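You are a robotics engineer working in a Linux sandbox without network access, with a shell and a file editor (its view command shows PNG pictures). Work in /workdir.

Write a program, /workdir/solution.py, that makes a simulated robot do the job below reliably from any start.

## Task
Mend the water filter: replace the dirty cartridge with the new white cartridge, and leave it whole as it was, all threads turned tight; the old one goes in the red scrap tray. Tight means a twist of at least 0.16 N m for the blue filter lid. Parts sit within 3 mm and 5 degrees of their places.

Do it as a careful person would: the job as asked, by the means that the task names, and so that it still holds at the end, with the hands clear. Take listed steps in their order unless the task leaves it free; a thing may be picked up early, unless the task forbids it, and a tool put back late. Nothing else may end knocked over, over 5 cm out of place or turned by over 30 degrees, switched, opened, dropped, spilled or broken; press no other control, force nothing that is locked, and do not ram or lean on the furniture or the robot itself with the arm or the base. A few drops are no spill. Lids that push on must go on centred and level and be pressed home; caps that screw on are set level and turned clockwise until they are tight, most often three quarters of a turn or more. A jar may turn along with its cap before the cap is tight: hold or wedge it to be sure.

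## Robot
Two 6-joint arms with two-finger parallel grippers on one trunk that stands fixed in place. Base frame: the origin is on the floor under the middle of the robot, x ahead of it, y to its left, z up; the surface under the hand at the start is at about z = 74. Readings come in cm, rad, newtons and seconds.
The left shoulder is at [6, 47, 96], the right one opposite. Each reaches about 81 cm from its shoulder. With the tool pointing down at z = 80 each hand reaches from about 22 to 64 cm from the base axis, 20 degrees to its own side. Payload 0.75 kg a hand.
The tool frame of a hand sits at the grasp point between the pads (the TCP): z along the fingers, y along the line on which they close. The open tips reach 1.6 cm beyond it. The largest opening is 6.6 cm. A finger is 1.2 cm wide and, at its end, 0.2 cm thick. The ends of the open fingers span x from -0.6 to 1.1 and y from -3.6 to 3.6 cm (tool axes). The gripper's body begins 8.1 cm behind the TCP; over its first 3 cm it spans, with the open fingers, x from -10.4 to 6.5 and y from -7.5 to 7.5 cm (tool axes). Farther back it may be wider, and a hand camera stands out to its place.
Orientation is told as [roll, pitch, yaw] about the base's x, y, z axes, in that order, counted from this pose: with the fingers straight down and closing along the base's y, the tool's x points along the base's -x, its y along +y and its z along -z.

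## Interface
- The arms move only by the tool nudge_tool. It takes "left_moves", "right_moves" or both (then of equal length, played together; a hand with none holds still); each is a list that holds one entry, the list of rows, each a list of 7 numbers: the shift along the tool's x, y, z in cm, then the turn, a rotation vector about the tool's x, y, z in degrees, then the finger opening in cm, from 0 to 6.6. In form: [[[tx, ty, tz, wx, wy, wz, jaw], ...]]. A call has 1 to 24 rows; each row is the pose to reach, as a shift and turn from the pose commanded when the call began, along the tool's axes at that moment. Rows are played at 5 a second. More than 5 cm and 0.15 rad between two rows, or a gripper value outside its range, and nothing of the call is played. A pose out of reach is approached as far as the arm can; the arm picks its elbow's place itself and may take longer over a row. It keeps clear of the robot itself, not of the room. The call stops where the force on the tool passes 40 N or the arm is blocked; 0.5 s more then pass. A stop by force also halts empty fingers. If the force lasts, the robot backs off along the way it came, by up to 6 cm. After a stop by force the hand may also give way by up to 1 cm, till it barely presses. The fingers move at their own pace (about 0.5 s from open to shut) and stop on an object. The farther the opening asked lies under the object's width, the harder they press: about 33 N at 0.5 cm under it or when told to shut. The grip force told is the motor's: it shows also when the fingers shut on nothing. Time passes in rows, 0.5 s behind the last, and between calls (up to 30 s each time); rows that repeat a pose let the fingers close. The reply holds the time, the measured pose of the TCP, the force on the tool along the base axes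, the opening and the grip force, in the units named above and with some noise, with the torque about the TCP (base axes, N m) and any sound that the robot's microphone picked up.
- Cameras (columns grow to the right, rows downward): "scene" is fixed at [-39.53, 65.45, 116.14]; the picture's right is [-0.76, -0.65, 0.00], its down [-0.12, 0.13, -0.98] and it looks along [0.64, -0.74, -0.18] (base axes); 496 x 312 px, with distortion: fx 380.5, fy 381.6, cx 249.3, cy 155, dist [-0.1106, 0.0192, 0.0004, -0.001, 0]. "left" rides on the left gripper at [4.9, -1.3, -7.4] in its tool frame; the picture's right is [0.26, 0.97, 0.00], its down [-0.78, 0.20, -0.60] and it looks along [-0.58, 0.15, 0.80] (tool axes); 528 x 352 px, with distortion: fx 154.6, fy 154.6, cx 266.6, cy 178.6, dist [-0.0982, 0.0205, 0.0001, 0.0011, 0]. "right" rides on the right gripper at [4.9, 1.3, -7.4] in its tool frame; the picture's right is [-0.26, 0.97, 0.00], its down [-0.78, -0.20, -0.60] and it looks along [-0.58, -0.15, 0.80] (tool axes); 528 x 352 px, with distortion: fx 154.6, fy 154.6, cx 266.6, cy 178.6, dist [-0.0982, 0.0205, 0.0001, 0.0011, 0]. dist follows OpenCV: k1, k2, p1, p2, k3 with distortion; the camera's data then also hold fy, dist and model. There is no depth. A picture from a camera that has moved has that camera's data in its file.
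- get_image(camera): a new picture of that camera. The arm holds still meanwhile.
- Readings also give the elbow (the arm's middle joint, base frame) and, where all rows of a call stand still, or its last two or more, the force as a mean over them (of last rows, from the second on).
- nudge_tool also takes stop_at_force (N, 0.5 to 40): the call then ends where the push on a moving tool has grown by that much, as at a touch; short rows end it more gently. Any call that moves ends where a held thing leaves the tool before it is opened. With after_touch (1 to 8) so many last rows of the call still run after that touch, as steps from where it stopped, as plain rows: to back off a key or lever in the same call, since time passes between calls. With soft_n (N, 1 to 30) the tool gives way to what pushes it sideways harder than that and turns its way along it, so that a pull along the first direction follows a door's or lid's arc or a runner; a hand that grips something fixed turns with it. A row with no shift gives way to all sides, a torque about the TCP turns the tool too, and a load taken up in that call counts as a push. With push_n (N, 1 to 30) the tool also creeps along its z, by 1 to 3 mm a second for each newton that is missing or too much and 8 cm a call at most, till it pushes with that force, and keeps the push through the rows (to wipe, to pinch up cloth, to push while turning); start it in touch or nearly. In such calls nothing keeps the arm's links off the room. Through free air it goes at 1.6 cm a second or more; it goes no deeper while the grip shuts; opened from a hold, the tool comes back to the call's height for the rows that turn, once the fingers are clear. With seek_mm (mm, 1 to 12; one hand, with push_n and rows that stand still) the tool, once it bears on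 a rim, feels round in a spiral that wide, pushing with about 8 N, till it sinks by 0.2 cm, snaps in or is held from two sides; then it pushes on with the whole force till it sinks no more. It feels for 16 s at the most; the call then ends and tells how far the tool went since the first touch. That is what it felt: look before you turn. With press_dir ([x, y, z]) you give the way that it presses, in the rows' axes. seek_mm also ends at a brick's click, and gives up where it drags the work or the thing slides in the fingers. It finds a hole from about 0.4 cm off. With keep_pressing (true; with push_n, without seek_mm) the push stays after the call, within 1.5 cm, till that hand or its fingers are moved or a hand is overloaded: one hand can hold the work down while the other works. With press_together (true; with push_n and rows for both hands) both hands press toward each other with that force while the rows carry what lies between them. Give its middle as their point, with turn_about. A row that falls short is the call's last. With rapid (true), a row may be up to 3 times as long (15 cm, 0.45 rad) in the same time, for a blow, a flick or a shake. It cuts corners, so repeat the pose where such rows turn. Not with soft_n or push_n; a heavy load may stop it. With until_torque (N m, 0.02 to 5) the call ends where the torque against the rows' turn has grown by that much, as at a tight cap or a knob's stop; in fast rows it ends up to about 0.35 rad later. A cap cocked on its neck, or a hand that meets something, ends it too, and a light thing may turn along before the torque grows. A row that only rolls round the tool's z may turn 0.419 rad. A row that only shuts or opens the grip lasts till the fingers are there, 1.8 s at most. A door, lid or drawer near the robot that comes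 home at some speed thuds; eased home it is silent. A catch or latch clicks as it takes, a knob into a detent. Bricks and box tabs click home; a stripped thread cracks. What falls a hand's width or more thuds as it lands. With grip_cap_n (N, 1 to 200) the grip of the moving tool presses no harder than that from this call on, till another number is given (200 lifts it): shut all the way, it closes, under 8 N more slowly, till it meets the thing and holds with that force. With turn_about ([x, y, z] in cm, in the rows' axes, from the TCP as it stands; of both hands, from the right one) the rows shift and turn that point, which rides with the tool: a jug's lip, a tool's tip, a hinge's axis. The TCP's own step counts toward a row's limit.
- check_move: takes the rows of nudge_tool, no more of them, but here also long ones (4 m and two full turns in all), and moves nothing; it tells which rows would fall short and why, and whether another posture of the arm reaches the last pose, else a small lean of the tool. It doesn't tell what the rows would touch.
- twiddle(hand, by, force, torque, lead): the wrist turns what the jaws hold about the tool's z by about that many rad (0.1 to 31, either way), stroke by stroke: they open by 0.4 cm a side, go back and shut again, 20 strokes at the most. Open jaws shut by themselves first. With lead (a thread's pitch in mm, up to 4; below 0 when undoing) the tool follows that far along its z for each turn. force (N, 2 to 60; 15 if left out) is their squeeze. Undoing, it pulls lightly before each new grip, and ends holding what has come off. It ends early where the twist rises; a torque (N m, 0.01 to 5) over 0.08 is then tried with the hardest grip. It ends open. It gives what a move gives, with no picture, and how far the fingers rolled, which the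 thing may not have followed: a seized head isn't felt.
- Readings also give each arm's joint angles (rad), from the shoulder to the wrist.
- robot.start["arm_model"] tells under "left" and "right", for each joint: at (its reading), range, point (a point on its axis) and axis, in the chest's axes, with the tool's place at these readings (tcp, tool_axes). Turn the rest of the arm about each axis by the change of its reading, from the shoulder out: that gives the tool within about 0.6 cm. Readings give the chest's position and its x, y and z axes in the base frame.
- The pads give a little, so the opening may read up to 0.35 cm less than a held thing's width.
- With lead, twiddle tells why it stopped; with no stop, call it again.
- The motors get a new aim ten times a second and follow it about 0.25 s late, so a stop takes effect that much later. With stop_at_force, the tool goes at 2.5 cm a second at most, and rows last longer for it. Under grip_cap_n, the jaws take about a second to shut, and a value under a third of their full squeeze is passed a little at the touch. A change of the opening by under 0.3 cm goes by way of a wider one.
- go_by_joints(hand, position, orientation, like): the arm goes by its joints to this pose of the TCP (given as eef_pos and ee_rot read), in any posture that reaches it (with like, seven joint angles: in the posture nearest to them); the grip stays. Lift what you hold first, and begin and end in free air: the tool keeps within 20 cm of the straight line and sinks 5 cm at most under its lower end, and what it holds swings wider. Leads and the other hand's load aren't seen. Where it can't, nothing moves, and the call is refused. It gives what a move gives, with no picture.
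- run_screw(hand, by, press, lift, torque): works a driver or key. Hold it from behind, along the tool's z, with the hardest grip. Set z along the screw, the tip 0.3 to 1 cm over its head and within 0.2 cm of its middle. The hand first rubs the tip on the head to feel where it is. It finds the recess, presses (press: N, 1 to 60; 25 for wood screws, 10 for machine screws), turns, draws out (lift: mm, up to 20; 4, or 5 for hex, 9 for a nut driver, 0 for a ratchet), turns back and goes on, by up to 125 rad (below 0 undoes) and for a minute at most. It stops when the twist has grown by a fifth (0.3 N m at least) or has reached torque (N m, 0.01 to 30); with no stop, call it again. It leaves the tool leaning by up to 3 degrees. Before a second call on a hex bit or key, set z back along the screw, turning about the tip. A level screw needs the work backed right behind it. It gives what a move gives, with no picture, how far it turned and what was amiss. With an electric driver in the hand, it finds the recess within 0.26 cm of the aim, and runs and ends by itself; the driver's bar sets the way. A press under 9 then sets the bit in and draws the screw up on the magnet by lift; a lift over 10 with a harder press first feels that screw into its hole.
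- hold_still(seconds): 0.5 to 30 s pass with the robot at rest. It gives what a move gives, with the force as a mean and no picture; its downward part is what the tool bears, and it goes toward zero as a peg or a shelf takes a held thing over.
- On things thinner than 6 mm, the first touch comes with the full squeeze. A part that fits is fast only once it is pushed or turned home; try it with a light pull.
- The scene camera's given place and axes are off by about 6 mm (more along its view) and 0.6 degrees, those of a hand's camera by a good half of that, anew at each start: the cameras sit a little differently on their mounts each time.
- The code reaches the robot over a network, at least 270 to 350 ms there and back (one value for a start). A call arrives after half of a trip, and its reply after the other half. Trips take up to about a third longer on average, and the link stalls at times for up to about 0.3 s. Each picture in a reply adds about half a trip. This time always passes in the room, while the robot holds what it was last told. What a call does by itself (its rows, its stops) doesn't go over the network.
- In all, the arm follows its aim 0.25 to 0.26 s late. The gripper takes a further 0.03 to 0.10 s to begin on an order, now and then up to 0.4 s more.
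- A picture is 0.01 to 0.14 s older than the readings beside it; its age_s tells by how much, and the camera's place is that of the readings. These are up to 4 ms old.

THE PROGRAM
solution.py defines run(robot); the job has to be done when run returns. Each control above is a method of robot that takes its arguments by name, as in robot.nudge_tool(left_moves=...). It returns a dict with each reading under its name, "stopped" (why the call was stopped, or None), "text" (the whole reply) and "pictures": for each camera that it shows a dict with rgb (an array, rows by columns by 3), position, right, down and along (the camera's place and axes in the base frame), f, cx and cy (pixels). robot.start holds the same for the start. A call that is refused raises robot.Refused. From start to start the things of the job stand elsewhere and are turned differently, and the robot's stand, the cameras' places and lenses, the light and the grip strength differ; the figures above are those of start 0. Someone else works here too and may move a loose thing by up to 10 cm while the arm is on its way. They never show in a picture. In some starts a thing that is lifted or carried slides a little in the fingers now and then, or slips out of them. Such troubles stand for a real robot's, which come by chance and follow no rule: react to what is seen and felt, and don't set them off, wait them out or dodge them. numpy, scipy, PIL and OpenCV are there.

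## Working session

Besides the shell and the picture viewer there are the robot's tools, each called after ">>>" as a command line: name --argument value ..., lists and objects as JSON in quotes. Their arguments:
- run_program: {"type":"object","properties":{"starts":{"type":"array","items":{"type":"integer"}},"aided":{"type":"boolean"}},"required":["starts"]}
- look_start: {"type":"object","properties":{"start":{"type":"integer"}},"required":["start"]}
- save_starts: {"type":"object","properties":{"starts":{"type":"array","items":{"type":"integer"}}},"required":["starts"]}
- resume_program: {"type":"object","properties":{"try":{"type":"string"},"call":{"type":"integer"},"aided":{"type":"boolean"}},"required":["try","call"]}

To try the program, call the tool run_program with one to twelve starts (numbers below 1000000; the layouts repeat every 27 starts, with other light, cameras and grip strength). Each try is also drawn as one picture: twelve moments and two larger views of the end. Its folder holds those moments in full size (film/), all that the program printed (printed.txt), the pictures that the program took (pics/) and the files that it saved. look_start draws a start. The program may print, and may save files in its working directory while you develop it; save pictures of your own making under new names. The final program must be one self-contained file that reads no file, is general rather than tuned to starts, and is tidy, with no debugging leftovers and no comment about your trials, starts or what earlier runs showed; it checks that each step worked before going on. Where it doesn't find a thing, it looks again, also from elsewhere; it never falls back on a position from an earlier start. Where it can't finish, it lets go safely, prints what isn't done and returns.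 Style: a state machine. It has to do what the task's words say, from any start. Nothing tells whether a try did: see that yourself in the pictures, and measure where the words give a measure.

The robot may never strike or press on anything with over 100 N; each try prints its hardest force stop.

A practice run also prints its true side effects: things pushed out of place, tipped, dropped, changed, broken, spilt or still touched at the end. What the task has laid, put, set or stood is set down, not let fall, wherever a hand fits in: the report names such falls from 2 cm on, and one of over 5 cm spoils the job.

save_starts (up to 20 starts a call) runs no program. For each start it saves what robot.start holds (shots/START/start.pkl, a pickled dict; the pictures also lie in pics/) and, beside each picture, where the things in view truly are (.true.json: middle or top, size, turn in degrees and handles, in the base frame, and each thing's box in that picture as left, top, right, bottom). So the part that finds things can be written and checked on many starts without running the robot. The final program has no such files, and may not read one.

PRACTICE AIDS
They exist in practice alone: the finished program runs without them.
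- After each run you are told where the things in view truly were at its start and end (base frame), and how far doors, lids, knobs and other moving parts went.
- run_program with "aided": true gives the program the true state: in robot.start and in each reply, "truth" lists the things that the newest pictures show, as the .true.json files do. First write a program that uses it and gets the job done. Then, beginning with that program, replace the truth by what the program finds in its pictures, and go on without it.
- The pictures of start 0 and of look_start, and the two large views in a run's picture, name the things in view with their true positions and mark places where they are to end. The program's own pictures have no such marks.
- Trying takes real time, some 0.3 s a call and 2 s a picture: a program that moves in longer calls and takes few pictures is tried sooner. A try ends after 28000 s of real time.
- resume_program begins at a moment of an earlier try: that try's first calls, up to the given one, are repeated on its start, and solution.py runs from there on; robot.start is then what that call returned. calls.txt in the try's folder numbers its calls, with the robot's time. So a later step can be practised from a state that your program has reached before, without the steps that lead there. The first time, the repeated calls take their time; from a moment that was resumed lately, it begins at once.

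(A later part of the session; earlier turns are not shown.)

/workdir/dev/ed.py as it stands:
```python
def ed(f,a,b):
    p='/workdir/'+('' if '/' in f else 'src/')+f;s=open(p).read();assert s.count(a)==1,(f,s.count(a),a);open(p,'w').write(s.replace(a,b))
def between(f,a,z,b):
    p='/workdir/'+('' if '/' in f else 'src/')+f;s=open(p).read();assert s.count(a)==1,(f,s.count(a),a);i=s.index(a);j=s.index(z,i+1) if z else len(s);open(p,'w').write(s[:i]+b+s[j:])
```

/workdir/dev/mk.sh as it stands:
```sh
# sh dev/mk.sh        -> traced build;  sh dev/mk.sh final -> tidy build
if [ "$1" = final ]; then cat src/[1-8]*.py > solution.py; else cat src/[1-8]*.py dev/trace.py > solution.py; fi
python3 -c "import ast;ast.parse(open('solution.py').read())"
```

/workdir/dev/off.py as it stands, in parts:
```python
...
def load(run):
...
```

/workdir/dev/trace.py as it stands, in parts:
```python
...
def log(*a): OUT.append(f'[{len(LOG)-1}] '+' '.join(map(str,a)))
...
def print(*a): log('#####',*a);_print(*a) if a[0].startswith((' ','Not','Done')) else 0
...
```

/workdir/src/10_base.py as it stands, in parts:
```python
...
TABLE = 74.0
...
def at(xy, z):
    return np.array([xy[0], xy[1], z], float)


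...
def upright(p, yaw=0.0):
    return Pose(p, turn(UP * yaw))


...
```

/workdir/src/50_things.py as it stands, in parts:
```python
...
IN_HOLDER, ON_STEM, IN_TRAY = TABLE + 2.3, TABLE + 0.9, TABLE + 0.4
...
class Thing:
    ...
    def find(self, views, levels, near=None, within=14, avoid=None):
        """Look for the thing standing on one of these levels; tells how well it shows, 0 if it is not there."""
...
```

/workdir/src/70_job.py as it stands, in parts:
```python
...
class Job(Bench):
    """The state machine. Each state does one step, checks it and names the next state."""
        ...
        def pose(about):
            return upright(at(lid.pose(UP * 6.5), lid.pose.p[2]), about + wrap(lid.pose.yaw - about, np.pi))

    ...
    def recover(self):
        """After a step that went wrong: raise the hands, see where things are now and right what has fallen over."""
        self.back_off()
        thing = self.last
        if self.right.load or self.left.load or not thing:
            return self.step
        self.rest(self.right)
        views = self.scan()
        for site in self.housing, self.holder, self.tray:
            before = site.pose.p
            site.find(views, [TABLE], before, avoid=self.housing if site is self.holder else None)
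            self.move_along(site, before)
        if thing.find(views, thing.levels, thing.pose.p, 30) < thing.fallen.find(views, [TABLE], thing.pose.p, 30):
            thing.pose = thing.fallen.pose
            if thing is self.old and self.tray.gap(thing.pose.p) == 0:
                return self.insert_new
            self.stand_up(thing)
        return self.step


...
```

View /workdir/view/capdown.png

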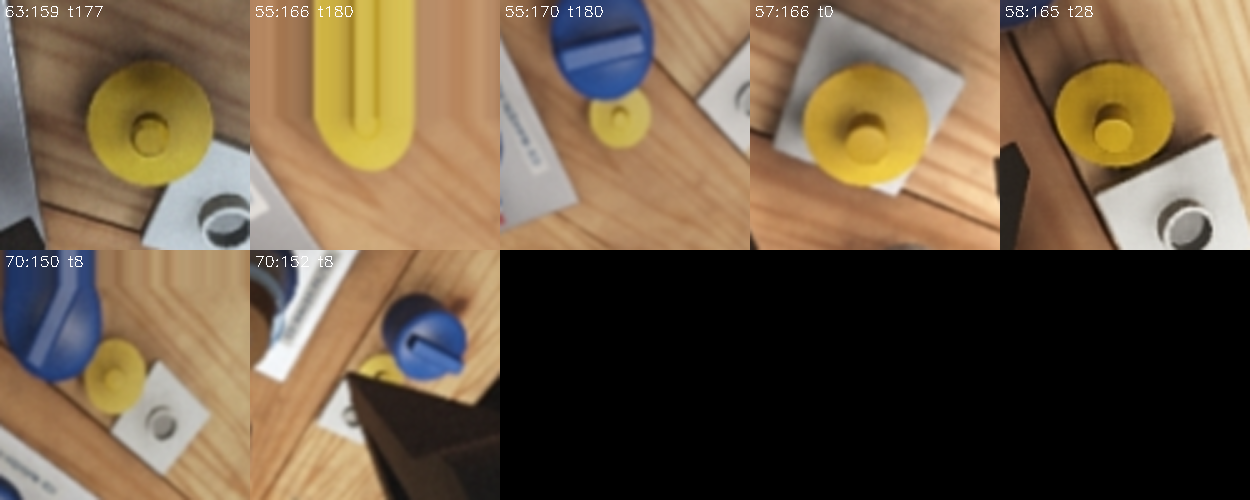

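```bash
cd /workdir && python3 - <<'E'
import sys; sys.path.insert(0,'dev')
from ed import *
ed('70_job.py','''        if thing.find(views, thing.levels, thing.pose.p, 30) < thing.fallen.find(views, [TABLE], thing.pose.p, 30):
''','''        for within in 30, 60:
            stands, lies = (shape.find(views, shape.levels, thing.pose.p, within) for shape in (thing, thing.fallen))
            if stands or lies:
                break
        if lies > stands:
''')
E
cat > /tmp/x.py <<'E'
def kick(J):
    J.last=J.cap;J.step=J.withdraw;J.right.load=None;J.cap.pose=upright(at(J.right.pose().p,IN_HOLDER));return J.recover
Job.kick=kick
E
python3 dev/res.py 027_start63 203 kick /tmp/x.py; grep -E "seize.*cen" runs/027_start63/dev.txt | cut -c1-120
python3 - <<'E'
import pickle,numpy as np
for run,a,b in (('024_start61',334,339),('024_start66',295,302)):
    L=pickle.load(open(f'/workdir/runs/{run}/log.pkl','rb'))
    for i in range(a,b):
        n,k,o,_=L[i];t=[t for t in o.get('truth',[]) if t['name']=='blue filter lid']
        print(run[-2:],i,n,o.get('clock'),o.get('right_eef_pos'),t and t[0]['centre'])
E
```

```text
[118] seize n5 r [ 36.55 -18.78  91.86] y43 l6.6 Fz3 Tz-0.01 j1.24 hold [-0.11 -0.15  2.18] cen[37.7, -18.6, 90.1] y-72.
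[166] seize n7 r [31.7  -7.05 77.24] y37 l7.4 Fz5 Tz-0.01 j1.12 hold [-0.06 -0.04  2.29] cen[32.7, -6.9, 75.3] y78.0 t17
[196] seize n7 r [33.86 -3.19 78.42] y77 l6.8 Fz0 Tz-0.01 j1.12 hold [-0.07 -0.15  2.1 ] cen[34.9, -2.7, 76.4] y114.0 t1
61 334 nudge_tool 564.0 [44.21, -7.32, 101.09] [39.7, -25.8, 77.8]
61 335 get_image None None [39.7, -25.8, 77.8]
61 336 nudge_tool 567.1 [39.43, -24.85, 101.24] [39.7, -25.8, 77.8]
61 337 nudge_tool 569.3 [39.33, -25.65, 84.81] [38.7, -28.7, 77.8]
61 338 get_image None None [38.7, -28.7, 77.8]
66 295 nudge_tool 490.9 [47.95, -29.47, 100.42] [35.6, -19.0, 77.8]
66 296 get_image None None [35.6, -19.0, 77.8]
66 297 nudge_tool 494.4 [35.02, -24.37, 101.29] [35.6, -19.0, 77.8]
66 298 nudge_tool 496.5 [35.03, -24.09, 85.1] [35.5, -15.7, 77.8]
66 299 get_image None None [35.5, -11.6, 77.8]
66 300 nudge_tool 498.8 [34.92, -24.12, 88.88] [35.5, -11.4, 77.8]
66 301 nudge_tool 500.6 [35.38, -13.53, 89.42] [35.5, -11.4, 77.8]
```

>>> resume_program --try "027_start63" --call 203 --aided true

```text
start 63: the program ran to its end; ended at 489 s after 65 calls; force stops 0; side effects: none; picture: runs/028_start63/film.png
truly, at the start (base frame, cm): water filter housing middle [37.7, -18.8, 80.5], turned -72.0 degrees; white cartridge middle [54.2, 13.6, 80.1], turned -83.0 degrees; blue filter lid middle [37.7, -18.8, 89.7], turned -72.0 degrees; dirty cartridge middle [37.7, -18.8, 83.7], turned -72.0 degrees; scrap tray top [44.0, -37.0, 74.4], turned -90.0 degrees; cap holder middle [35.0, -3.0, 75.1], turned -90.0 degrees; red scrap tray middle [44.0, -37.0, 75.5], turned -90.0 degrees; brown pizza box lid flap middle [45.5, 21.2, 74.1], turned to 0.0 degrees (shut 90.0, open 0.0); brown pizza box right lid wing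 middle [34.2, 32.7, 74.1], turned to 0.0 degrees (shut 90.0, open 0.0)
truly, at the end (base frame, cm): water filter housing middle [37.8, -18.7, 80.5], turned -72.0 degrees; white cartridge middle [54.2, 13.6, 80.1], turned -83.0 degrees; yellow centring cap middle [34.7, -2.9, 76.6], turned 5.0 degrees; blue filter lid middle [49.8, -13.0, 77.8], turned 54.0 degrees; dirty cartridge middle [37.8, -18.7, 83.7], turned -72.0 degrees; scrap tray top [44.0, -37.0, 74.4], turned -90.0 degrees; brown pizza box right lid wing middle [34.2, 32.7, 74.1], turned to 0.0 degrees (shut 90.0, open 0.0); brown pizza box right back ear middle [33.2, 45.4, 74.1], turned to 0.0 degrees (shut 90.0, open 0.0); red scrap tray middle [44.0, -37.0, 75.5], turned -90.0 degrees; brown pizza box lid middle [45.5, 33.0, 74.1], turned to 0.0 degrees (shut 90.0, open 0.0); brown pizza box back wall middle [45.5, 45.3, 74.1], turned to -0.0 degrees (shut 90.0, open 0.0); brown pizza box lid flap middle [45.5, 21.2, 74.1], turned to 0.0 degrees (shut 90.0, open 0.0); brown pizza box middle [45.5, 58.2, 74.1], turned -180.0 degrees; brown pizza box left lid wing middle [56.8, 32.7, 74.1], turned to 0.0 degrees (shut 90.0, open 0.0); brown pizza box left back ear middle [57.8, 45.4, 74.1], turned to 0.0 degrees (shut 90.0, open 0.0); brown pizza box left side middle [57.8, 58.2, 74.1], turned to 0.0 degrees (shut 90.0, open 0.0)
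truly, parts that move: brown pizza box lid flap turns from 90 (shut) to 0 (open) degrees: 0 at the start, 0 to 0 on the way, 0 at the end; brown pizza box right lid wing turns from 90 (shut) to 0 (open) degrees: 0 at the start, 0 to 0 on the way, 0 at the end; brown pizza box lid turns from 90 (shut) to 0 (open) degrees: 0 at the start, 0 to 0 on the way, 0 at the end; brown pizza box left lid wing turns from 90 (shut) to 0 (open) degrees: 0 at the start, 0 to 0 on the way, 0 at the end; brown pizza box back wall turns from 90 (shut) to 0 (open) degrees: -0 at the start, -0 to -0 on the way, -0 at the end; brown pizza box right back ear turns from 90 (shut) to 0 (open) degrees: 0 at the start, 0 to 0 on the way, 0 at the end; brown pizza box left back ear turns from 90 (shut) to 0 (open) degrees: 0 at the start, 0 to 0 on the way, 0 at the end; brown pizza box right side turns from 90 (shut) to 0 (open) degrees: 0 at the start, 0 to 0 on the way, 0 at the end
```

```bash
cd /workdir && sh dev/mk.sh final && awk 'length>120' solution.py; grep -n -i -E "truth|pickle|open\(|debug|trial" solution.py; wc -l solution.py; cp -r src old/src_029; cp solution.py old/solution_029.py
```

```text
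1448 solution.py
```

>>> run_program --starts '[86,87,88,89,90,91,92,93,94,96,97,98]'

```text
start 86: the program ran to its end; ended at 641 s after 393 calls; force stops 0; side effects: none; picture: runs/029_start86/film.png
truly, at the start (base frame, cm): water filter housing middle [46.5, -18.7, 80.5], turned -102.0 degrees; white cartridge middle [46.2, 12.1, 80.1], turned -51.0 degrees; blue filter lid middle [46.5, -18.7, 89.7], turned -102.0 degrees; dirty cartridge middle [46.5, -18.7, 83.7], turned -102.0 degrees; scrap tray top [39.0, -37.0, 74.4], turned -90.0 degrees; cap holder middle [30.0, -3.0, 75.1], turned -90.0 degrees; brown pizza box lid flap middle [40.5, 21.2, 74.1], turned to 0.0 degrees (shut 90.0, open 0.0); red scrap tray middle [39.0, -37.0, 75.5], turned -90.0 degrees; brown pizza box right lid wing middle [29.2, 32.7, 74.1], turned to 0.0 degrees (shut 90.0, open 0.0); brown pizza box lid middle [40.5, 33.0, 74.1], turned to 0.0 degrees (shut 90.0, open 0.0); brown pizza box left lid wing middle [51.8, 32.7, 74.1], turned to 0.0 degrees (shut 90.0, open 0.0)
truly, at the end (base frame, cm): water filter housing middle [46.8, -18.7, 80.5], turned -101.0 degrees; white cartridge middle [46.8, -18.7, 83.7], turned -80.0 degrees; yellow centring cap middle [46.8, -18.8, 90.1], turned -100.0 degrees; blue filter lid middle [46.8, -18.7, 89.7], turned -39.0 degrees; dirty cartridge middle [39.1, -37.1, 80.5], turned -98.0 degrees; scrap tray top [39.0, -37.0, 74.4], turned -90.0 degrees; red scrap tray middle [39.0, -37.0, 75.5], turned -90.0 degrees; brown pizza box right lid wing middle [29.2, 32.7, 74.1], turned to 0.0 degrees (shut 90.0, open 0.0); brown pizza box lid middle [40.5, 33.0, 74.1], turned to 0.0 degrees (shut 90.0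, open 0.0); brown pizza box back wall middle [40.5, 45.3, 74.1], turned to -0.0 degrees (shut 90.0, open 0.0); brown pizza box lid flap middle [40.5, 21.2, 74.1], turned to 0.0 degrees (shut 90.0, open 0.0); brown pizza box left lid wing middle [51.8, 32.7, 74.1], turned to 0.0 degrees (shut 90.0, open 0.0); brown pizza box middle [40.5, 58.2, 74.1], turned 180.0 degrees; leaflet middle [70.0, -44.7, 87.3], turned -97.0 degrees
truly, parts that move: brown pizza box lid flap turns from 90 (shut) to 0 (open) degrees: 0 at the start, 0 to 0 on the way, 0 at the end; brown pizza box right lid wing turns from 90 (shut) to 0 (open) degrees: 0 at the start, 0 to 0 on the way, 0 at the end; brown pizza box lid turns from 90 (shut) to 0 (open) degrees: 0 at the start, 0 to 0 on the way, 0 at the end; brown pizza box left lid wing turns from 90 (shut) to 0 (open) degrees: 0 at the start, 0 to 0 on the way, 0 at the end; brown pizza box back wall turns from 90 (shut) to 0 (open) degrees: -0 at the start, -0 to -0 on the way, -0 at the end; brown pizza box right back ear turns from 90 (shut) to 0 (open) degrees: 0 at the start, 0 to 0 on the way, 0 at the end; brown pizza box left back ear turns from 90 (shut) to 0 (open) degrees: 0 at the start, 0 to 0 on the way, 0 at the end; brown pizza box right side turns from 90 (shut) to 0 (open) degrees: 0 at the start, 0 to 0 on the way, 0 at the end
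survey
unscrew
park_lid
park_cap
scrap_old
insert_new
refit_cap
set_lid
tighten
  the lid bears a twist of 0.47 N m
put_back
withdraw

start 87: the program ran to its end; ended at 699 s after 398 calls; force stops 0; side effects: none; picture: runs/029_start87/film.png
truly, at the start (base frame, cm): water filter housing middle [37.1, -12.3, 80.5], turned -66.0 degrees; white cartridge middle [57.4, 9.9, 80.1], turned -120.0 degrees; blue filter lid middle [37.1, -12.3, 89.7], turned -66.0 degrees; dirty cartridge middle [37.1, -12.3, 83.7], turned -66.0 degrees; scrap tray top [44.0, -32.0, 74.4], turned -90.0 degrees; cap holder middle [35.0, 2.0, 75.1], turned -90.0 degrees; brown pizza box lid flap middle [45.5, 26.2, 74.1], turned to 0.0 degrees (shut 90.0, open 0.0); brown pizza box right lid wing middle [34.2, 37.7, 74.1], turned to 0.0 degrees (shut 90.0, open 0.0); brown pizza box lid middle [45.5, 38.1, 74.1], turned to 0.0 degrees (shut 90.0, open 0.0); red scrap tray middle [44.0, -32.0, 75.5], turned -90.0 degrees
truly, at the end (base frame, cm): water filter housing middle [37.0, -12.3, 80.5], turned -66.0 degrees; white cartridge middle [37.0, -12.4, 83.7], turned -125.0 degrees; blue filter lid middle [37.0, -12.3, 89.7], turned -6.0 degrees; dirty cartridge middle [44.0, -32.2, 80.5], turned -92.0 degrees; scrap tray top [44.0, -32.0, 74.4], turned -90.0 degrees; brown pizza box right lid wing middle [34.2, 37.7, 74.1], turned to 0.0 degrees (shut 90.0, open 0.0); red scrap tray middle [44.0, -32.0, 75.5], turned -90.0 degrees; brown pizza box lid middle [45.5, 38.1, 74.1], turned to 0.0 degrees (shut 90.0, open 0.0); brown pizza box lid flap middle [45.5, 26.2, 74.1], turned to 0.0 degrees (shut 90.0, open 0.0); brown pizza box back wall middle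 [45.5, 50.4, 74.1], turned to -0.0 degrees (shut 90.0, open 0.0); brown pizza box left lid wing middle [56.8, 37.7, 74.1], turned to 0.0 degrees (shut 90.0, open 0.0); brown pizza box left back ear middle [57.8, 50.4, 74.1], turned to 0.0 degrees (shut 90.0, open 0.0); brown pizza box middle [45.5, 63.2, 74.1], turned -180.0 degrees; leaflet middle [72.0, -39.5, 87.3], turned -87.0 degrees
truly, parts that move: brown pizza box lid flap turns from 90 (shut) to 0 (open) degrees: 0 at the start, 0 to 0 on the way, 0 at the end; brown pizza box right lid wing turns from 90 (shut) to 0 (open) degrees: 0 at the start, 0 to 0 on the way, 0 at the end; brown pizza box lid turns from 90 (shut) to 0 (open) degrees: 0 at the start, 0 to 0 on the way, 0 at the end; brown pizza box left lid wing turns from 90 (shut) to 0 (open) degrees: 0 at the start, 0 to 0 on the way, 0 at the end; brown pizza box back wall turns from 90 (shut) to 0 (open) degrees: -0 at the start, -0 to -0 on the way, -0 at the end; brown pizza box left back ear turns from 90 (shut) to 0 (open) degrees: 0 at the start, 0 to 0 on the way, 0 at the end; brown pizza box right back ear turns from 90 (shut) to 0 (open) degrees: 0 at the start, 0 to 0 on the way, 0 at the end; brown pizza box right side turns from 90 (shut) to 0 (open) degrees: 0 at the start, 0 to 0 on the way, 0 at the end
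survey
unscrew
park_lid
park_cap
scrap_old
insert_new
refit_cap
set_lid
tighten
  the lid bears a twist of 0.52 N m
put_back
withdraw

start 88: the program ran to its end; ended at 666 s after 394 calls; force stops 0; side effects: none; picture: runs/029_start88/film.png
truly, at the start (base frame, cm): water filter housing middle [48.3, -12.0, 80.5], turned -98.0 degrees; white cartridge middle [58.2, 6.7, 80.1], turned -96.0 degrees; blue filter lid middle [48.3, -12.0, 89.7], turned -98.0 degrees; dirty cartridge middle [48.3, -12.0, 83.7], turned -98.0 degrees; scrap tray top [54.0, -32.0, 74.4], turned -90.0 degrees; cap holder middle [45.0, 2.0, 75.1], turned -90.0 degrees; brown pizza box lid flap middle [55.5, 26.2, 74.1], turned to 0.0 degrees (shut 90.0, open 0.0); red scrap tray middle [54.0, -32.0, 75.5], turned -90.0 degrees; brown pizza box right lid wing middle [44.2, 37.7, 74.1], turned to 0.0 degrees (shut 90.0, open 0.0)
truly, at the end (base frame, cm): water filter housing middle [47.2, -13.0, 80.5], turned -97.0 degrees; white cartridge middle [47.1, -12.9, 83.7], turned -129.0 degrees; blue filter lid middle [47.2, -13.0, 89.7], turned -32.0 degrees; dirty cartridge middle [53.9, -31.9, 80.5], turned -119.0 degrees; scrap tray top [54.0, -32.0, 74.4], turned -90.0 degrees; brown pizza box right lid wing middle [44.2, 37.7, 74.1], turned to 0.0 degrees (shut 90.0, open 0.0); brown pizza box right back ear middle [43.2, 50.4, 74.1], turned to 0.0 degrees (shut 90.0, open 0.0); red scrap tray middle [54.0, -32.0, 75.5], turned -90.0 degrees; brown pizza box lid middle [55.5, 38.0, 74.1], turned to 0.0 degrees (shut 90.0, open 0.0); brown pizza box lid flap middle [55.5, 26.2, 74.1], turned to 0.0 degrees (shut 90.0, open 0.0); brown pizza box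 back wall middle [55.5, 50.3, 74.1], turned to -0.0 degrees (shut 90.0, open 0.0); brown pizza box right side middle [43.2, 63.2, 74.1], turned to 0.0 degrees (shut 90.0, open 0.0)
truly, parts that move: brown pizza box lid flap turns from 90 (shut) to 0 (open) degrees: 0 at the start, 0 to 0 on the way, 0 at the end; brown pizza box right lid wing turns from 90 (shut) to 0 (open) degrees: 0 at the start, 0 to 0 on the way, 0 at the end; brown pizza box lid turns from 90 (shut) to 0 (open) degrees: 0 at the start, 0 to 0 on the way, 0 at the end; brown pizza box left lid wing turns from 90 (shut) to 0 (open) degrees: 0 at the start, 0 to 0 on the way, 0 at the end; brown pizza box right back ear turns from 90 (shut) to 0 (open) degrees: 0 at the start, 0 to 0 on the way, 0 at the end; brown pizza box back wall turns from 90 (shut) to 0 (open) degrees: -0 at the start, -0 to -0 on the way, -0 at the end; brown pizza box right side turns from 90 (shut) to 0 (open) degrees: 0 at the start, 0 to 0 on the way, 0 at the end
survey
unscrew
park_lid
park_cap
scrap_old
insert_new
refit_cap
set_lid
tighten
  the lid bears a twist of 0.37 N m
put_back
withdraw

start 89: the program ran to its end; ended at 757 s after 402 calls; force stops 0; side effects: none; picture: runs/029_start89/film.png
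truly, at the start (base frame, cm): water filter housing middle [39.2, -18.1, 80.5], turned -113.0 degrees; white cartridge middle [49.7, 1.7, 80.1], turned -162.0 degrees; blue filter lid middle [39.2, -18.1, 89.7], turned -113.0 degrees; dirty cartridge middle [39.2, -18.1, 83.7], turned -113.0 degrees; scrap tray top [44.0, -37.0, 74.4], turned -90.0 degrees; cap holder middle [35.0, -3.0, 75.1], turned -90.0 degrees; red scrap tray middle [44.0, -37.0, 75.5], turned -90.0 degrees; brown pizza box lid flap middle [45.5, 21.2, 74.1], turned to 0.0 degrees (shut 90.0, open 0.0); brown pizza box right lid wing middle [34.2, 32.7, 74.1], turned to 0.0 degrees (shut 90.0, open 0.0); leaflet middle [72.0, -44.9, 87.3], turned -88.0 degrees
truly, at the end (base frame, cm): water filter housing middle [39.8, -18.9, 80.5], turned -112.0 degrees; white cartridge middle [29.8, -67.9, 75.9], turned -90.0 degrees; yellow centring cap middle [35.0, -3.2, 76.6], turned -62.0 degrees; blue filter lid middle [53.3, -17.4, 77.8], turned -22.0 degrees; dirty cartridge middle [44.3, -37.2, 80.5], turned -140.0 degrees; scrap tray top [44.0, -37.0, 74.4], turned -90.0 degrees; brown pizza box right lid wing middle [34.2, 32.7, 74.1], turned to 0.0 degrees (shut 90.0, open 0.0); red scrap tray middle [44.0, -37.0, 75.5], turned -90.0 degrees; brown pizza box right back ear middle [33.2, 45.4, 74.1], turned to 0.0 degrees (shut 90.0, open 0.0); brown pizza box lid middle [45.5, 33.0, 74.1], turned to 0.0 degrees (shut 90.0, open 0.0); brown pizza box back wall middle [45.5, 45.3, 74.1], turned to -0.0 degrees (shut 90.0, open 0.0); brown pizza box right side middle [33.2, 58.2, 74.1], turned to 0.0 degrees (shut 90.0, open 0.0); brown pizza box lid flap middle [45.5, 21.2, 74.1], turned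 to 0.0 degrees (shut 90.0, open 0.0); brown pizza box middle [45.5, 58.2, 74.1], turned 180.0 degrees; brown pizza box left lid wing middle [56.8, 32.7, 74.1], turned to 0.0 degrees (shut 90.0, open 0.0); brown pizza box left back ear middle [57.8, 45.4, 74.1], turned to 0.0 degrees (shut 90.0, open 0.0)
truly, parts that move: brown pizza box lid flap turns from 90 (shut) to 0 (open) degrees: 0 at the start, 0 to 0 on the way, 0 at the end; brown pizza box right lid wing turns from 90 (shut) to 0 (open) degrees: 0 at the start, 0 to 0 on the way, 0 at the end; brown pizza box lid turns from 90 (shut) to 0 (open) degrees: 0 at the start, 0 to 0 on the way, 0 at the end; brown pizza box left lid wing turns from 90 (shut) to 0 (open) degrees: 0 at the start, 0 to 0 on the way, 0 at the end; brown pizza box back wall turns from 90 (shut) to 0 (open) degrees: -0 at the start, -0 to -0 on the way, -0 at the end; brown pizza box right back ear turns from 90 (shut) to 0 (open) degrees: 0 at the start, 0 to 0 on the way, 0 at the end; brown pizza box left back ear turns from 90 (shut) to 0 (open) degrees: 0 at the start, 0 to 0 on the way, 0 at the end; brown pizza box right side turns from 90 (shut) to 0 (open) degrees: 0 at the start, 0 to 0 on the way, 0 at the end
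survey
unscrew
park_lid
park_cap
scrap_old
insert_new
  the new cartridge does not sit in its place
recover
insert_new
  the fingers missed the new cartridge
recover
  the right arm was stopped: stopped in row 4 (right hand): the held thing left the tool; the commanded pose is now the measured one
recover
insert_new
  the new cartridge is not to be seen
recover
insert_new
  the new cartridge is not to be seen
recover
insert_new
  the new cartridge is not to be seen
Not done: insert_new, refit_cap, set_lid, tighten, put_back, withdraw
withdraw

start 90: the program ran to its end; ended at 638 s after 371 calls; force stops 0; side effects: none; picture: runs/029_start90/film.png
truly, at the start (base frame, cm): water filter housing middle [37.7, -18.8, 80.5], turned -72.0 degrees; white cartridge middle [54.2, 13.6, 80.1], turned -83.0 degrees; blue filter lid middle [37.7, -18.8, 89.7], turned -72.0 degrees; dirty cartridge middle [37.7, -18.8, 83.7], turned -72.0 degrees; scrap tray top [44.0, -37.0, 74.4], turned -90.0 degrees; cap holder middle [35.0, -3.0, 75.1], turned -90.0 degrees; brown pizza box lid flap middle [45.5, 21.2, 74.1], turned to 0.0 degrees (shut 90.0, open 0.0); red scrap tray middle [44.0, -37.0, 75.5], turned -90.0 degrees; brown pizza box right lid wing middle [34.2, 32.7, 74.1], turned to 0.0 degrees (shut 90.0, open 0.0)
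truly, at the end (base frame, cm): water filter housing middle [37.7, -18.7, 80.5], turned -72.0 degrees; white cartridge middle [37.6, -18.8, 83.7], turned -105.0 degrees; yellow centring cap middle [37.6, -18.8, 90.1], turned -71.0 degrees; blue filter lid middle [37.7, -18.7, 89.7], turned -14.0 degrees; dirty cartridge middle [44.1, -37.0, 80.5], turned -79.0 degrees; scrap tray top [44.0, -37.0, 74.4], turned -90.0 degrees; red scrap tray middle [44.0, -37.0, 75.5], turned -90.0 degrees; brown pizza box right lid wing middle [34.2, 32.7, 74.1], turned to 0.0 degrees (shut 90.0, open 0.0); brown pizza box right back ear middle [33.2, 45.4, 74.1], turned to 0.0 degrees (shut 90.0, open 0.0); brown pizza box lid middle [45.5, 33.0, 74.1], turned to 0.0 degrees (shut 90.0, open 0.0); brown pizza box back wall middle [45.5, 45.3, 74.1], turned to -0.0 degrees (shut 90.0, open 0.0); brown pizza box lid flap middle [45.5, 21.2, 74.1], turned to 0.0 degrees (shut 90.0, open 0.0); brown pizza box middle [45.5, 58.2, 74.1], turned 180.0 degrees; brown pizza box left lid wing middle [56.8, 32.7, 74.1], turned to 0.0 degrees (shut 90.0, open 0.0)
truly, parts that move: brown pizza box lid flap turns from 90 (shut) to 0 (open) degrees: 0 at the start, 0 to 0 on the way, 0 at the end; brown pizza box right lid wing turns from 90 (shut) to 0 (open) degrees: 0 at the start, 0 to 0 on the way, 0 at the end; brown pizza box lid turns from 90 (shut) to 0 (open) degrees: 0 at the start, 0 to 0 on the way, 0 at the end; brown pizza box left lid wing turns from 90 (shut) to 0 (open) degrees: 0 at the start, 0 to 0 on the way, 0 at the end; brown pizza box back wall turns from 90 (shut) to 0 (open) degrees: -0 at the start, -0 to -0 on the way, -0 at the end; brown pizza box right back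 ear turns from 90 (shut) to 0 (open) degrees: 0 at the start, 0 to 0 on the way, 0 at the end; brown pizza box left back ear turns from 90 (shut) to 0 (open) degrees: 0 at the start, 0 to 0 on the way, 0 at the end; brown pizza box left side turns from 90 (shut) to 0 (open) degrees: 0 at the start, 0 to 0 on the way, 0 at the end
survey
unscrew
park_lid
park_cap
scrap_old
insert_new
refit_cap
set_lid
tighten
  the lid bears a twist of 0.37 N m
put_back
withdraw

start 91: the program ran to its end; ended at 694 s after 405 calls; force stops 0; side effects: none; picture: runs/029_start91/film.png
truly, at the start (base frame, cm): water filter housing middle [49.7, -13.3, 80.5], turned -88.0 degrees; white cartridge middle [41.1, 9.0, 80.1], turned -174.0 degrees; blue filter lid middle [49.7, -13.3, 89.7], turned -88.0 degrees; dirty cartridge middle [49.7, -13.3, 83.7], turned -88.0 degrees; scrap tray top [44.0, -32.0, 74.4], turned -90.0 degrees; cap holder middle [35.0, 2.0, 75.1], turned -90.0 degrees; brown pizza box lid flap middle [45.5, 26.2, 74.1], turned to 0.0 degrees (shut 90.0, open 0.0); red scrap tray middle [44.0, -32.0, 75.5], turned -90.0 degrees
truly, at the end (base frame, cm): water filter housing middle [50.7, -13.5, 80.5], turned -83.0 degrees; white cartridge middle [50.7, -13.4, 83.7], turned 167.0 degrees; blue filter lid middle [50.7, -13.5, 89.7], turned -20.0 degrees; dirty cartridge middle [44.0, -31.9, 80.5], turned -100.0 degrees; scrap tray top [44.0, -32.0, 74.4], turned -90.0 degrees; brown pizza box right lid wing middle [34.2, 37.7, 74.1], turned to 0.0 degrees (shut 90.0, open 0.0); red scrap tray middle [44.0, -32.0, 75.5], turned -90.0 degrees; brown pizza box lid middle [45.5, 38.1, 74.1], turned to 0.0 degrees (shut 90.0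, open 0.0); brown pizza box right back ear middle [33.2, 50.4, 74.1], turned to 0.0 degrees (shut 90.0, open 0.0); brown pizza box back wall middle [45.5, 50.4, 74.1], turned to -0.0 degrees (shut 90.0, open 0.0); brown pizza box lid flap middle [45.5, 26.2, 74.1], turned to 0.0 degrees (shut 90.0, open 0.0); brown pizza box left lid wing middle [56.8, 37.7, 74.1], turned to 0.0 degrees (shut 90.0, open 0.0); brown pizza box right side middle [33.2, 63.2, 74.1], turned to 0.0 degrees (shut 90.0, open 0.0); brown pizza box left back ear middle [57.8, 50.4, 74.1], turned to 0.0 degrees (shut 90.0, open 0.0); brown pizza box middle [45.5, 63.2, 74.1], turned -180.0 degrees
truly, parts that move: brown pizza box lid flap turns from 90 (shut) to 0 (open) degrees: 0 at the start, 0 to 0 on the way, 0 at the end; brown pizza box right lid wing turns from 90 (shut) to 0 (open) degrees: 0 at the start, 0 to 0 on the way, 0 at the end; brown pizza box lid turns from 90 (shut) to 0 (open) degrees: 0 at the start, 0 to 0 on the way, 0 at the end; brown pizza box left lid wing turns from 90 (shut) to 0 (open) degrees: 0 at the start, 0 to 0 on the way, 0 at the end; brown pizza box back wall turns from 90 (shut) to 0 (open) degrees: -0 at the start, -0 to -0 on the way, -0 at the end; brown pizza box left back ear turns from 90 (shut) to 0 (open) degrees: 0 at the start, 0 to 0 on the way, 0 at the end; brown pizza box right back ear turns from 90 (shut) to 0 (open) degrees: 0 at the start, 0 to 0 on the way, 0 at the end; brown pizza box right side turns from 90 (shut) to 0 (open) degrees: 0 at the start, 0 to 0 on the way, 0 at the end
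survey
unscrew
park_lid
park_cap
scrap_old
insert_new
refit_cap
set_lid
tighten
  the lid bears a twist of 0.55 N m
put_back
withdraw

start 92: the program ran to its end; ended at 579 s after 353 calls; force stops 0; side effects: none; picture: runs/029_start92/film.png
truly, at the start (base frame, cm): water filter housing middle [42.9, -9.7, 80.5], turned -81.0 degrees; white cartridge middle [47.8, 4.6, 80.1], turned -99.0 degrees; blue filter lid middle [42.9, -9.7, 89.7], turned -81.0 degrees; dirty cartridge middle [42.9, -9.7, 83.7], turned -81.0 degrees; scrap tray top [39.0, -32.0, 74.4], turned -90.0 degrees; red scrap tray middle [39.0, -32.0, 75.5], turned -90.0 degrees; cap holder middle [30.0, 2.0, 75.1], turned -90.0 degrees; leaflet middle [62.9, -39.1, 87.3], turned -89.0 degrees; brown pizza box lid flap middle [40.5, 26.2, 74.1], turned to 0.0 degrees (shut 90.0, open 0.0)
truly, at the end (base frame, cm): water filter housing middle [42.8, -9.6, 80.5], turned -80.0 degrees; white cartridge middle [42.8, -9.5, 83.7], turned -105.0 degrees; blue filter lid middle [42.8, -9.6, 89.7], turned 9.0 degrees; dirty cartridge middle [39.2, -32.3, 80.5], turned -83.0 degrees; scrap tray top [39.0, -32.0, 74.4], turned -90.0 degrees; red scrap tray middle [39.0, -32.0, 75.5], turned -90.0 degrees; brown pizza box right lid wing middle [29.2, 37.7, 74.1], turned to 0.0 degrees (shut 90.0, open 0.0); brown pizza box lid middle [40.5, 38.0, 74.1], turned to 0.0 degrees (shut 90.0, open 0.0); brown pizza box lid flap middle [40.5, 26.2, 74.1], turned to 0.0 degrees (shut 90.0, open 0.0); brown pizza box back wall middle [40.5, 50.3, 74.1], turned to -0.0 degrees (shut 90.0, open 0.0); leaflet middle [62.9, -39.1, 87.3], turned -89.0 degrees; brown pizza box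 left lid wing middle [51.8, 37.7, 74.1], turned to 0.0 degrees (shut 90.0, open 0.0); brown pizza box middle [40.5, 63.2, 74.1], turned 180.0 degrees; brown pizza box left side middle [52.8, 63.2, 74.1], turned to 0.0 degrees (shut 90.0, open 0.0)
truly, parts that move: brown pizza box lid flap turns from 90 (shut) to 0 (open) degrees: 0 at the start, 0 to 0 on the way, 0 at the end; brown pizza box lid turns from 90 (shut) to 0 (open) degrees: 0 at the start, 0 to 0 on the way, 0 at the end; brown pizza box right lid wing turns from 90 (shut) to 0 (open) degrees: 0 at the start, 0 to 0 on the way, 0 at the end; brown pizza box left lid wing turns from 90 (shut) to 0 (open) degrees: 0 at the start, 0 to 0 on the way, 0 at the end; brown pizza box back wall turns from 90 (shut) to 0 (open) degrees: -0 at the start, -0 to -0 on the way, -0 at the end; brown pizza box left back ear turns from 90 (shut) to 0 (open) degrees: 0 at the start, 0 to 0 on the way, 0 at the end; brown pizza box left side turns from 90 (shut) to 0 (open) degrees: 0 at the start, 0 to 0 on the way, 0 at the end; brown pizza box right back ear turns from 90 (shut) to 0 (open) degrees: 0 at the start, 0 to 0 on the way, 0 at the end
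survey
unscrew
park_lid
park_cap
scrap_old
insert_new
refit_cap
set_lid
tighten
  the lid bears a twist of 0.43 N m
put_back
withdraw

start 93: the program ran to its end; ended at 584 s after 336 calls; force stops 0; side effects: none; picture: runs/029_start93/film.png
truly, at the start (base frame, cm): water filter housing middle [48.2, -15.7, 80.5], turned -83.0 degrees; white cartridge middle [39.4, 10.1, 80.1], turned -40.0 degrees; blue filter lid middle [48.2, -15.7, 89.7], turned -83.0 degrees; dirty cartridge middle [48.2, -15.7, 83.7], turned -83.0 degrees; scrap tray top [39.0, -37.0, 74.4], turned -90.0 degrees; cap holder middle [30.0, -3.0, 75.1], turned -90.0 degrees; brown pizza box lid flap middle [40.5, 21.2, 74.1], turned to 0.0 degrees (shut 90.0, open 0.0); red scrap tray middle [39.0, -37.0, 75.5], turned -90.0 degrees
truly, at the end (base frame, cm): water filter housing middle [48.2, -15.7, 80.5], turned -83.0 degrees; white cartridge middle [48.1, -15.7, 83.7], turned -62.0 degrees; blue filter lid middle [48.2, -15.7, 89.7], turned -26.0 degrees; dirty cartridge middle [38.8, -37.0, 80.5], turned -102.0 degrees; scrap tray top [39.0, -37.0, 74.4], turned -90.0 degrees; red scrap tray middle [39.0, -37.0, 75.5], turned -90.0 degrees; brown pizza box right lid wing middle [29.2, 32.7, 74.1], turned to 0.0 degrees (shut 90.0, open 0.0); brown pizza box lid middle [40.5, 33.0, 74.1], turned to 0.0 degrees (shut 90.0, open 0.0); brown pizza box right back ear middle [28.2, 45.4, 74.1], turned to 0.0 degrees (shut 90.0, open 0.0); brown pizza box back wall middle [40.5, 45.3, 74.1], turned to -0.0 degrees (shut 90.0, open 0.0); brown pizza box lid flap middle [40.5, 21.2, 74.1], turned to 0.0 degrees (shut 90.0, open 0.0); brown pizza box left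 lid wing middle [51.8, 32.7, 74.1], turned to 0.0 degrees (shut 90.0, open 0.0); brown pizza box left back ear middle [52.8, 45.4, 74.1], turned to 0.0 degrees (shut 90.0, open 0.0); brown pizza box right side middle [28.2, 58.2, 74.1], turned to 0.0 degrees (shut 90.0, open 0.0); brown pizza box middle [40.5, 58.2, 74.1], turned 180.0 degrees; brown pizza box left side middle [52.8, 58.2, 74.1], turned to 0.0 degrees (shut 90.0, open 0.0)
truly, parts that move: brown pizza box lid flap turns from 90 (shut) to 0 (open) degrees: 0 at the start, 0 to 0 on the way, 0 at the end; brown pizza box lid turns from 90 (shut) to 0 (open) degrees: 0 at the start, 0 to 0 on the way, 0 at the end; brown pizza box right lid wing turns from 90 (shut) to 0 (open) degrees: 0 at the start, 0 to 0 on the way, 0 at the end; brown pizza box left lid wing turns from 90 (shut) to 0 (open) degrees: 0 at the start, 0 to 0 on the way, 0 at the end; brown pizza box back wall turns from 90 (shut) to 0 (open) degrees: -0 at the start, -0 to -0 on the way, -0 at the end; brown pizza box right back ear turns from 90 (shut) to 0 (open) degrees: 0 at the start, 0 to 0 on the way, 0 at the end; brown pizza box left back ear turns from 90 (shut) to 0 (open) degrees: 0 at the start, 0 to 0 on the way, 0 at the end; brown pizza box right side turns from 90 (shut) to 0 (open) degrees: 0 at the start, 0 to 0 on the way, 0 at the end
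survey
unscrew
park_lid
park_cap
scrap_old
insert_new
refit_cap
set_lid
tighten
  the lid bears a twist of 0.39 N m
put_back
withdraw

start 94: the program ran to its end; ended at 643 s after 382 calls; force stops 0; side effects: none; picture: runs/029_start94/film.png
truly, at the start (base frame, cm): water filter housing middle [46.1, -11.8, 80.5], turned -106.0 degrees; white cartridge middle [54.4, 4.6, 80.1], turned 105.0 degrees; blue filter lid middle [46.1, -11.8, 89.7], turned -106.0 degrees; dirty cartridge middle [46.1, -11.8, 83.7], turned -106.0 degrees; scrap tray top [44.0, -32.0, 74.4], turned -90.0 degrees; cap holder middle [35.0, 2.0, 75.1], turned -90.0 degrees; red scrap tray middle [44.0, -32.0, 75.5], turned -90.0 degrees; brown pizza box lid flap middle [45.5, 26.2, 74.1], turned to 0.0 degrees (shut 90.0, open 0.0); leaflet middle [70.7, -39.4, 87.3], turned -94.0 degrees
truly, at the end (base frame, cm): water filter housing middle [46.0, -11.6, 80.5], turned -107.0 degrees; white cartridge middle [46.1, -11.5, 83.7], turned 132.0 degrees; blue filter lid middle [46.0, -11.6, 89.7], turned -36.0 degrees; dirty cartridge middle [44.2, -32.0, 80.5], turned -126.0 degrees; scrap tray top [44.0, -32.0, 74.4], turned -90.0 degrees; brown pizza box right lid wing middle [34.2, 37.7, 74.1], turned to 0.0 degrees (shut 90.0, open 0.0); red scrap tray middle [44.0, -32.0, 75.5], turned -90.0 degrees; brown pizza box right back ear middle [33.2, 50.4, 74.1], turned to 0.0 degrees (shut 90.0, open 0.0); brown pizza box lid middle [45.5, 38.0, 74.1], turned to 0.0 degrees (shut 90.0, open 0.0); brown pizza box lid flap middle [45.5, 26.2, 74.1], turned to 0.0 degrees (shut 90.0, open 0.0); leaflet middle [70.7, -39.4, 87.3], turned -94.0 degrees
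truly, parts that move: brown pizza box lid flap turns from 90 (shut) to 0 (open) degrees: 0 at the start, 0 to 0 on the way, 0 at the end; brown pizza box right lid wing turns from 90 (shut) to 0 (open) degrees: 0 at the start, 0 to 0 on the way, 0 at the end; brown pizza box lid turns from 90 (shut) to 0 (open) degrees: 0 at the start, 0 to 0 on the way, 0 at the end; brown pizza box left lid wing turns from 90 (shut) to 0 (open) degrees: 0 at the start, 0 to 0 on the way, 0 at the end; brown pizza box left back ear turns from 90 (shut) to 0 (open) degrees: 0 at the start, 0 to 0 on the way, 0 at the end; brown pizza box back wall turns from 90 (shut) to 0 (open) degrees: -0 at the start, -0 to -0 on the way, -0 at the end; brown pizza box right back ear turns from 90 (shut) to 0 (open) degrees: 0 at the start, 0 to 0 on the way, 0 at the end; brown pizza box right side turns from 90 (shut) to 0 (open) degrees: 0 at the start, 0 to 0 on the way, 0 at the end
survey
unscrew
park_lid
park_cap
scrap_old
insert_new
refit_cap
set_lid
tighten
  the lid bears a twist of 0.58 N m
put_back
withdraw

start 96: the program ran to its end; ended at 659 s after 374 calls; force stops 0; side effects: none; picture: runs/029_start96/film.png
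truly, at the start (base frame, cm): water filter housing middle [38.4, -12.1, 80.5], turned -74.0 degrees; white cartridge middle [51.0, 1.6, 80.1], turned -14.0 degrees; blue filter lid middle [38.4, -12.1, 89.7], turned -74.0 degrees; dirty cartridge middle [38.4, -12.1, 83.7], turned -74.0 degrees; scrap tray top [44.0, -32.0, 74.4], turned -90.0 degrees; cap holder middle [35.0, 2.0, 75.1], turned -90.0 degrees; red scrap tray middle [44.0, -32.0, 75.5], turned -90.0 degrees; brown pizza box lid flap middle [45.5, 26.2, 74.1], turned to 0.0 degrees (shut 90.0, open 0.0)
truly, at the end (base frame, cm): water filter housing middle [38.5, -12.0, 80.5], turned -75.0 degrees; white cartridge middle [38.5, -12.0, 83.7], turned -14.0 degrees; blue filter lid middle [38.5, -12.0, 89.7], turned -12.0 degrees; dirty cartridge middle [44.0, -32.0, 80.5], turned -99.0 degrees; scrap tray top [44.0, -32.0, 74.4], turned -90.0 degrees; brown pizza box right lid wing middle [34.2, 37.7, 74.1], turned to 0.0 degrees (shut 90.0, open 0.0); red scrap tray middle [44.0, -32.0, 75.5], turned -90.0 degrees; brown pizza box lid middle [45.5, 38.0, 74.1], turned to 0.0 degrees (shut 90.0, open 0.0); brown pizza box right back ear middle [33.2, 50.4, 74.1], turned to 0.0 degrees (shut 90.0, open 0.0); brown pizza box back wall middle [45.5, 50.3, 74.1], turned to -0.0 degrees (shut 90.0, open 0.0); brown pizza box lid flap middle [45.5, 26.2, 74.1], turned to 0.0 degrees (shut 90.0, open 0.0); brown pizza box left lid wing middle [56.8, 37.7, 74.1], turned to 0.0 degrees (shut 90.0, open 0.0); brown pizza box right side middle [33.2, 63.2, 74.1], turned to 0.0 degrees (shut 90.0, open 0.0); brown pizza box left back ear middle [57.8, 50.4, 74.1], turned to 0.0 degrees (shut 90.0, open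 0.0); brown pizza box middle [45.5, 63.2, 74.1], turned 180.0 degrees; leaflet middle [71.9, -39.7, 87.3], turned -89.0 degrees
truly, parts that move: brown pizza box lid flap turns from 90 (shut) to 0 (open) degrees: 0 at the start, 0 to 0 on the way, 0 at the end; brown pizza box right lid wing turns from 90 (shut) to 0 (open) degrees: 0 at the start, 0 to 0 on the way, 0 at the end; brown pizza box lid turns from 90 (shut) to 0 (open) degrees: 0 at the start, 0 to 0 on the way, 0 at the end; brown pizza box left lid wing turns from 90 (shut) to 0 (open) degrees: 0 at the start, 0 to 0 on the way, 0 at the end; brown pizza box back wall turns from 90 (shut) to 0 (open) degrees: -0 at the start, -0 to -0 on the way, -0 at the end; brown pizza box left back ear turns from 90 (shut) to 0 (open) degrees: 0 at the start, 0 to 0 on the way, 0 at the end; brown pizza box right back ear turns from 90 (shut) to 0 (open) degrees: 0 at the start, 0 to 0 on the way, 0 at the end; brown pizza box right side turns from 90 (shut) to 0 (open) degrees: 0 at the start, 0 to 0 on the way, 0 at the end
survey
unscrew
park_lid
park_cap
  the centring cap does not go home
recover
park_cap
scrap_old
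insert_new
refit_cap
set_lid
tighten
  the lid bears a twist of 0.56 N m
put_back
withdraw

start 97: the program ran to its end; ended at 690 s after 384 calls; force stops 0; side effects: none; picture: runs/029_start97/film.png
truly, at the start (base frame, cm): water filter housing middle [43.7, -10.7, 80.5], turned -92.0 degrees; white cartridge middle [49.2, 5.2, 80.1], turned 168.0 degrees; blue filter lid middle [43.7, -10.7, 89.7], turned -92.0 degrees; dirty cartridge middle [43.7, -10.7, 83.7], turned -92.0 degrees; scrap tray top [45.3, -27.7, 74.4], turned 92.0 degrees; cap holder middle [30.0, -3.0, 75.1], turned -90.0 degrees; brown pizza box lid flap middle [40.5, 21.2, 74.1], turned to 0.0 degrees (shut 90.0, open 0.0); red scrap tray middle [45.3, -27.7, 75.5], turned 92.0 degrees; brown pizza box right lid wing middle [29.2, 32.7, 74.1], turned to 0.0 degrees (shut 90.0, open 0.0)
truly, at the end (base frame, cm): water filter housing middle [44.3, -10.9, 80.5], turned -89.0 degrees; white cartridge middle [44.3, -10.9, 83.7], turned 140.0 degrees; blue filter lid middle [44.3, -10.9, 89.7], turned -26.0 degrees; dirty cartridge middle [45.6, -27.6, 80.5], turned -109.0 degrees; scrap tray top [45.3, -27.7, 74.4], turned 92.0 degrees; brown pizza box right lid wing middle [29.2, 32.7, 74.1], turned to 0.0 degrees (shut 90.0, open 0.0); brown pizza box lid middle [40.5, 33.1, 74.1], turned to 0.0 degrees (shut 90.0, open 0.0); brown pizza box back wall middle [40.5, 45.4, 74.1], turned to -0.0 degrees (shut 90.0, open 0.0); red scrap tray middle [45.3, -27.7, 75.5], turned 92.0 degrees; brown pizza box lid flap middle [40.5, 21.2, 74.1], turned to 0.0 degrees (shut 90.0, open 0.0); brown pizza box left lid wing middle [51.8, 32.7, 74.1], turned to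 0.0 degrees (shut 90.0, open 0.0); brown pizza box middle [40.5, 58.2, 74.1], turned -180.0 degrees; leaflet middle [69.9, -45.1, 87.3], turned -98.0 degrees
truly, parts that move: brown pizza box lid flap turns from 90 (shut) to 0 (open) degrees: 0 at the start, 0 to 0 on the way, 0 at the end; brown pizza box right lid wing turns from 90 (shut) to 0 (open) degrees: 0 at the start, 0 to 0 on the way, 0 at the end; brown pizza box lid turns from 90 (shut) to 0 (open) degrees: 0 at the start, 0 to 0 on the way, 0 at the end; brown pizza box left lid wing turns from 90 (shut) to 0 (open) degrees: 0 at the start, 0 to 0 on the way, 0 at the end; brown pizza box back wall turns from 90 (shut) to 0 (open) degrees: -0 at the start, -0 to -0 on the way, -0 at the end; brown pizza box right back ear turns from 90 (shut) to 0 (open) degrees: 0 at the start, 0 to 0 on the way, 0 at the end; brown pizza box left back ear turns from 90 (shut) to 0 (open) degrees: 0 at the start, 0 to 0 on the way, 0 at the end; brown pizza box right side turns from 90 (shut) to 0 (open) degrees: 0 at the start, 0 to 0 on the way, 0 at the end
survey
unscrew
park_lid
park_cap
scrap_old
  the old cartridge slipped out of the hand
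recover
scrap_old
insert_new
refit_cap
set_lid
tighten
  the lid bears a twist of 0.38 N m
put_back
withdraw

start 98: the program ran to its end; ended at 651 s after 383 calls; force stops 0; side effects: none; picture: runs/029_start98/film.png
truly, at the start (base frame, cm): water filter housing middle [48.1, -15.0, 80.5], turned -104.0 degrees; white cartridge middle [56.4, 15.9, 80.1], turned 140.0 degrees; blue filter lid middle [48.1, -15.0, 89.7], turned -104.0 degrees; dirty cartridge middle [48.1, -15.0, 83.7], turned -104.0 degrees; scrap tray top [44.0, -32.0, 74.4], turned -90.0 degrees; cap holder middle [35.0, 2.0, 75.1], turned -90.0 degrees; brown pizza box lid flap middle [45.5, 26.2, 74.1], turned to 0.0 degrees (shut 90.0, open 0.0)
truly, at the end (base frame, cm): water filter housing middle [47.9, -14.8, 80.5], turned -109.0 degrees; white cartridge middle [47.9, -14.8, 83.7], turned 98.0 degrees; yellow centring cap middle [47.8, -14.8, 90.1], turned -102.0 degrees; blue filter lid middle [47.9, -14.8, 89.7], turned -42.0 degrees; dirty cartridge middle [44.0, -31.9, 80.5], turned -120.0 degrees; scrap tray top [44.0, -32.0, 74.4], turned -90.0 degrees; brown pizza box right lid wing middle [34.2, 37.7, 74.1], turned to 0.0 degrees (shut 90.0, open 0.0); red scrap tray middle [44.0, -32.0, 75.5], turned -90.0 degrees; brown pizza box lid middle [45.5, 38.0, 74.1], turned to 0.0 degrees (shut 90.0, open 0.0); brown pizza box right back ear middle [33.2, 50.4, 74.1], turned to 0.0 degrees (shut 90.0, open 0.0); brown pizza box back wall middle [45.5, 50.3, 74.1], turned to -0.0 degrees (shut 90.0, open 0.0); brown pizza box lid flap middle [45.5, 26.2, 74.1], turned to 0.0 degrees (shut 90.0, open 0.0); brown pizza box left lid wing middle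 [56.8, 37.7, 74.1], turned to 0.0 degrees (shut 90.0, open 0.0); brown pizza box right side middle [33.2, 63.2, 74.1], turned to 0.0 degrees (shut 90.0, open 0.0); brown pizza box left back ear middle [57.8, 50.4, 74.1], turned to 0.0 degrees (shut 90.0, open 0.0); brown pizza box middle [45.5, 63.2, 74.1], turned 180.0 degrees
truly, parts that move: brown pizza box lid flap turns from 90 (shut) to 0 (open) degrees: 0 at the start, 0 to 0 on the way, 0 at the end; brown pizza box right lid wing turns from 90 (shut) to 0 (open) degrees: 0 at the start, 0 to 0 on the way, 0 at the end; brown pizza box lid turns from 90 (shut) to 0 (open) degrees: 0 at the start, 0 to 0 on the way, 0 at the end; brown pizza box left lid wing turns from 90 (shut) to 0 (open) degrees: 0 at the start, 0 to 0 on the way, 0 at the end; brown pizza box back wall turns from 90 (shut) to 0 (open) degrees: -0 at the start, -0 to -0 on the way, -0 at the end; brown pizza box left back ear turns from 90 (shut) to 0 (open) degrees: 0 at the start, 0 to 0 on the way, 0 at the end; brown pizza box right back ear turns from 90 (shut) to 0 (open) degrees: 0 at the start, 0 to 0 on the way, 0 at the end; brown pizza box right side turns from 90 (shut) to 0 (open) degrees: 0 at the start, 0 to 0 on the way, 0 at the end
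survey
unscrew
park_lid
park_cap
scrap_old
insert_new
refit_cap
set_lid
tighten
  the lid bears a twist of 0.37 N m
put_back
withdraw
```

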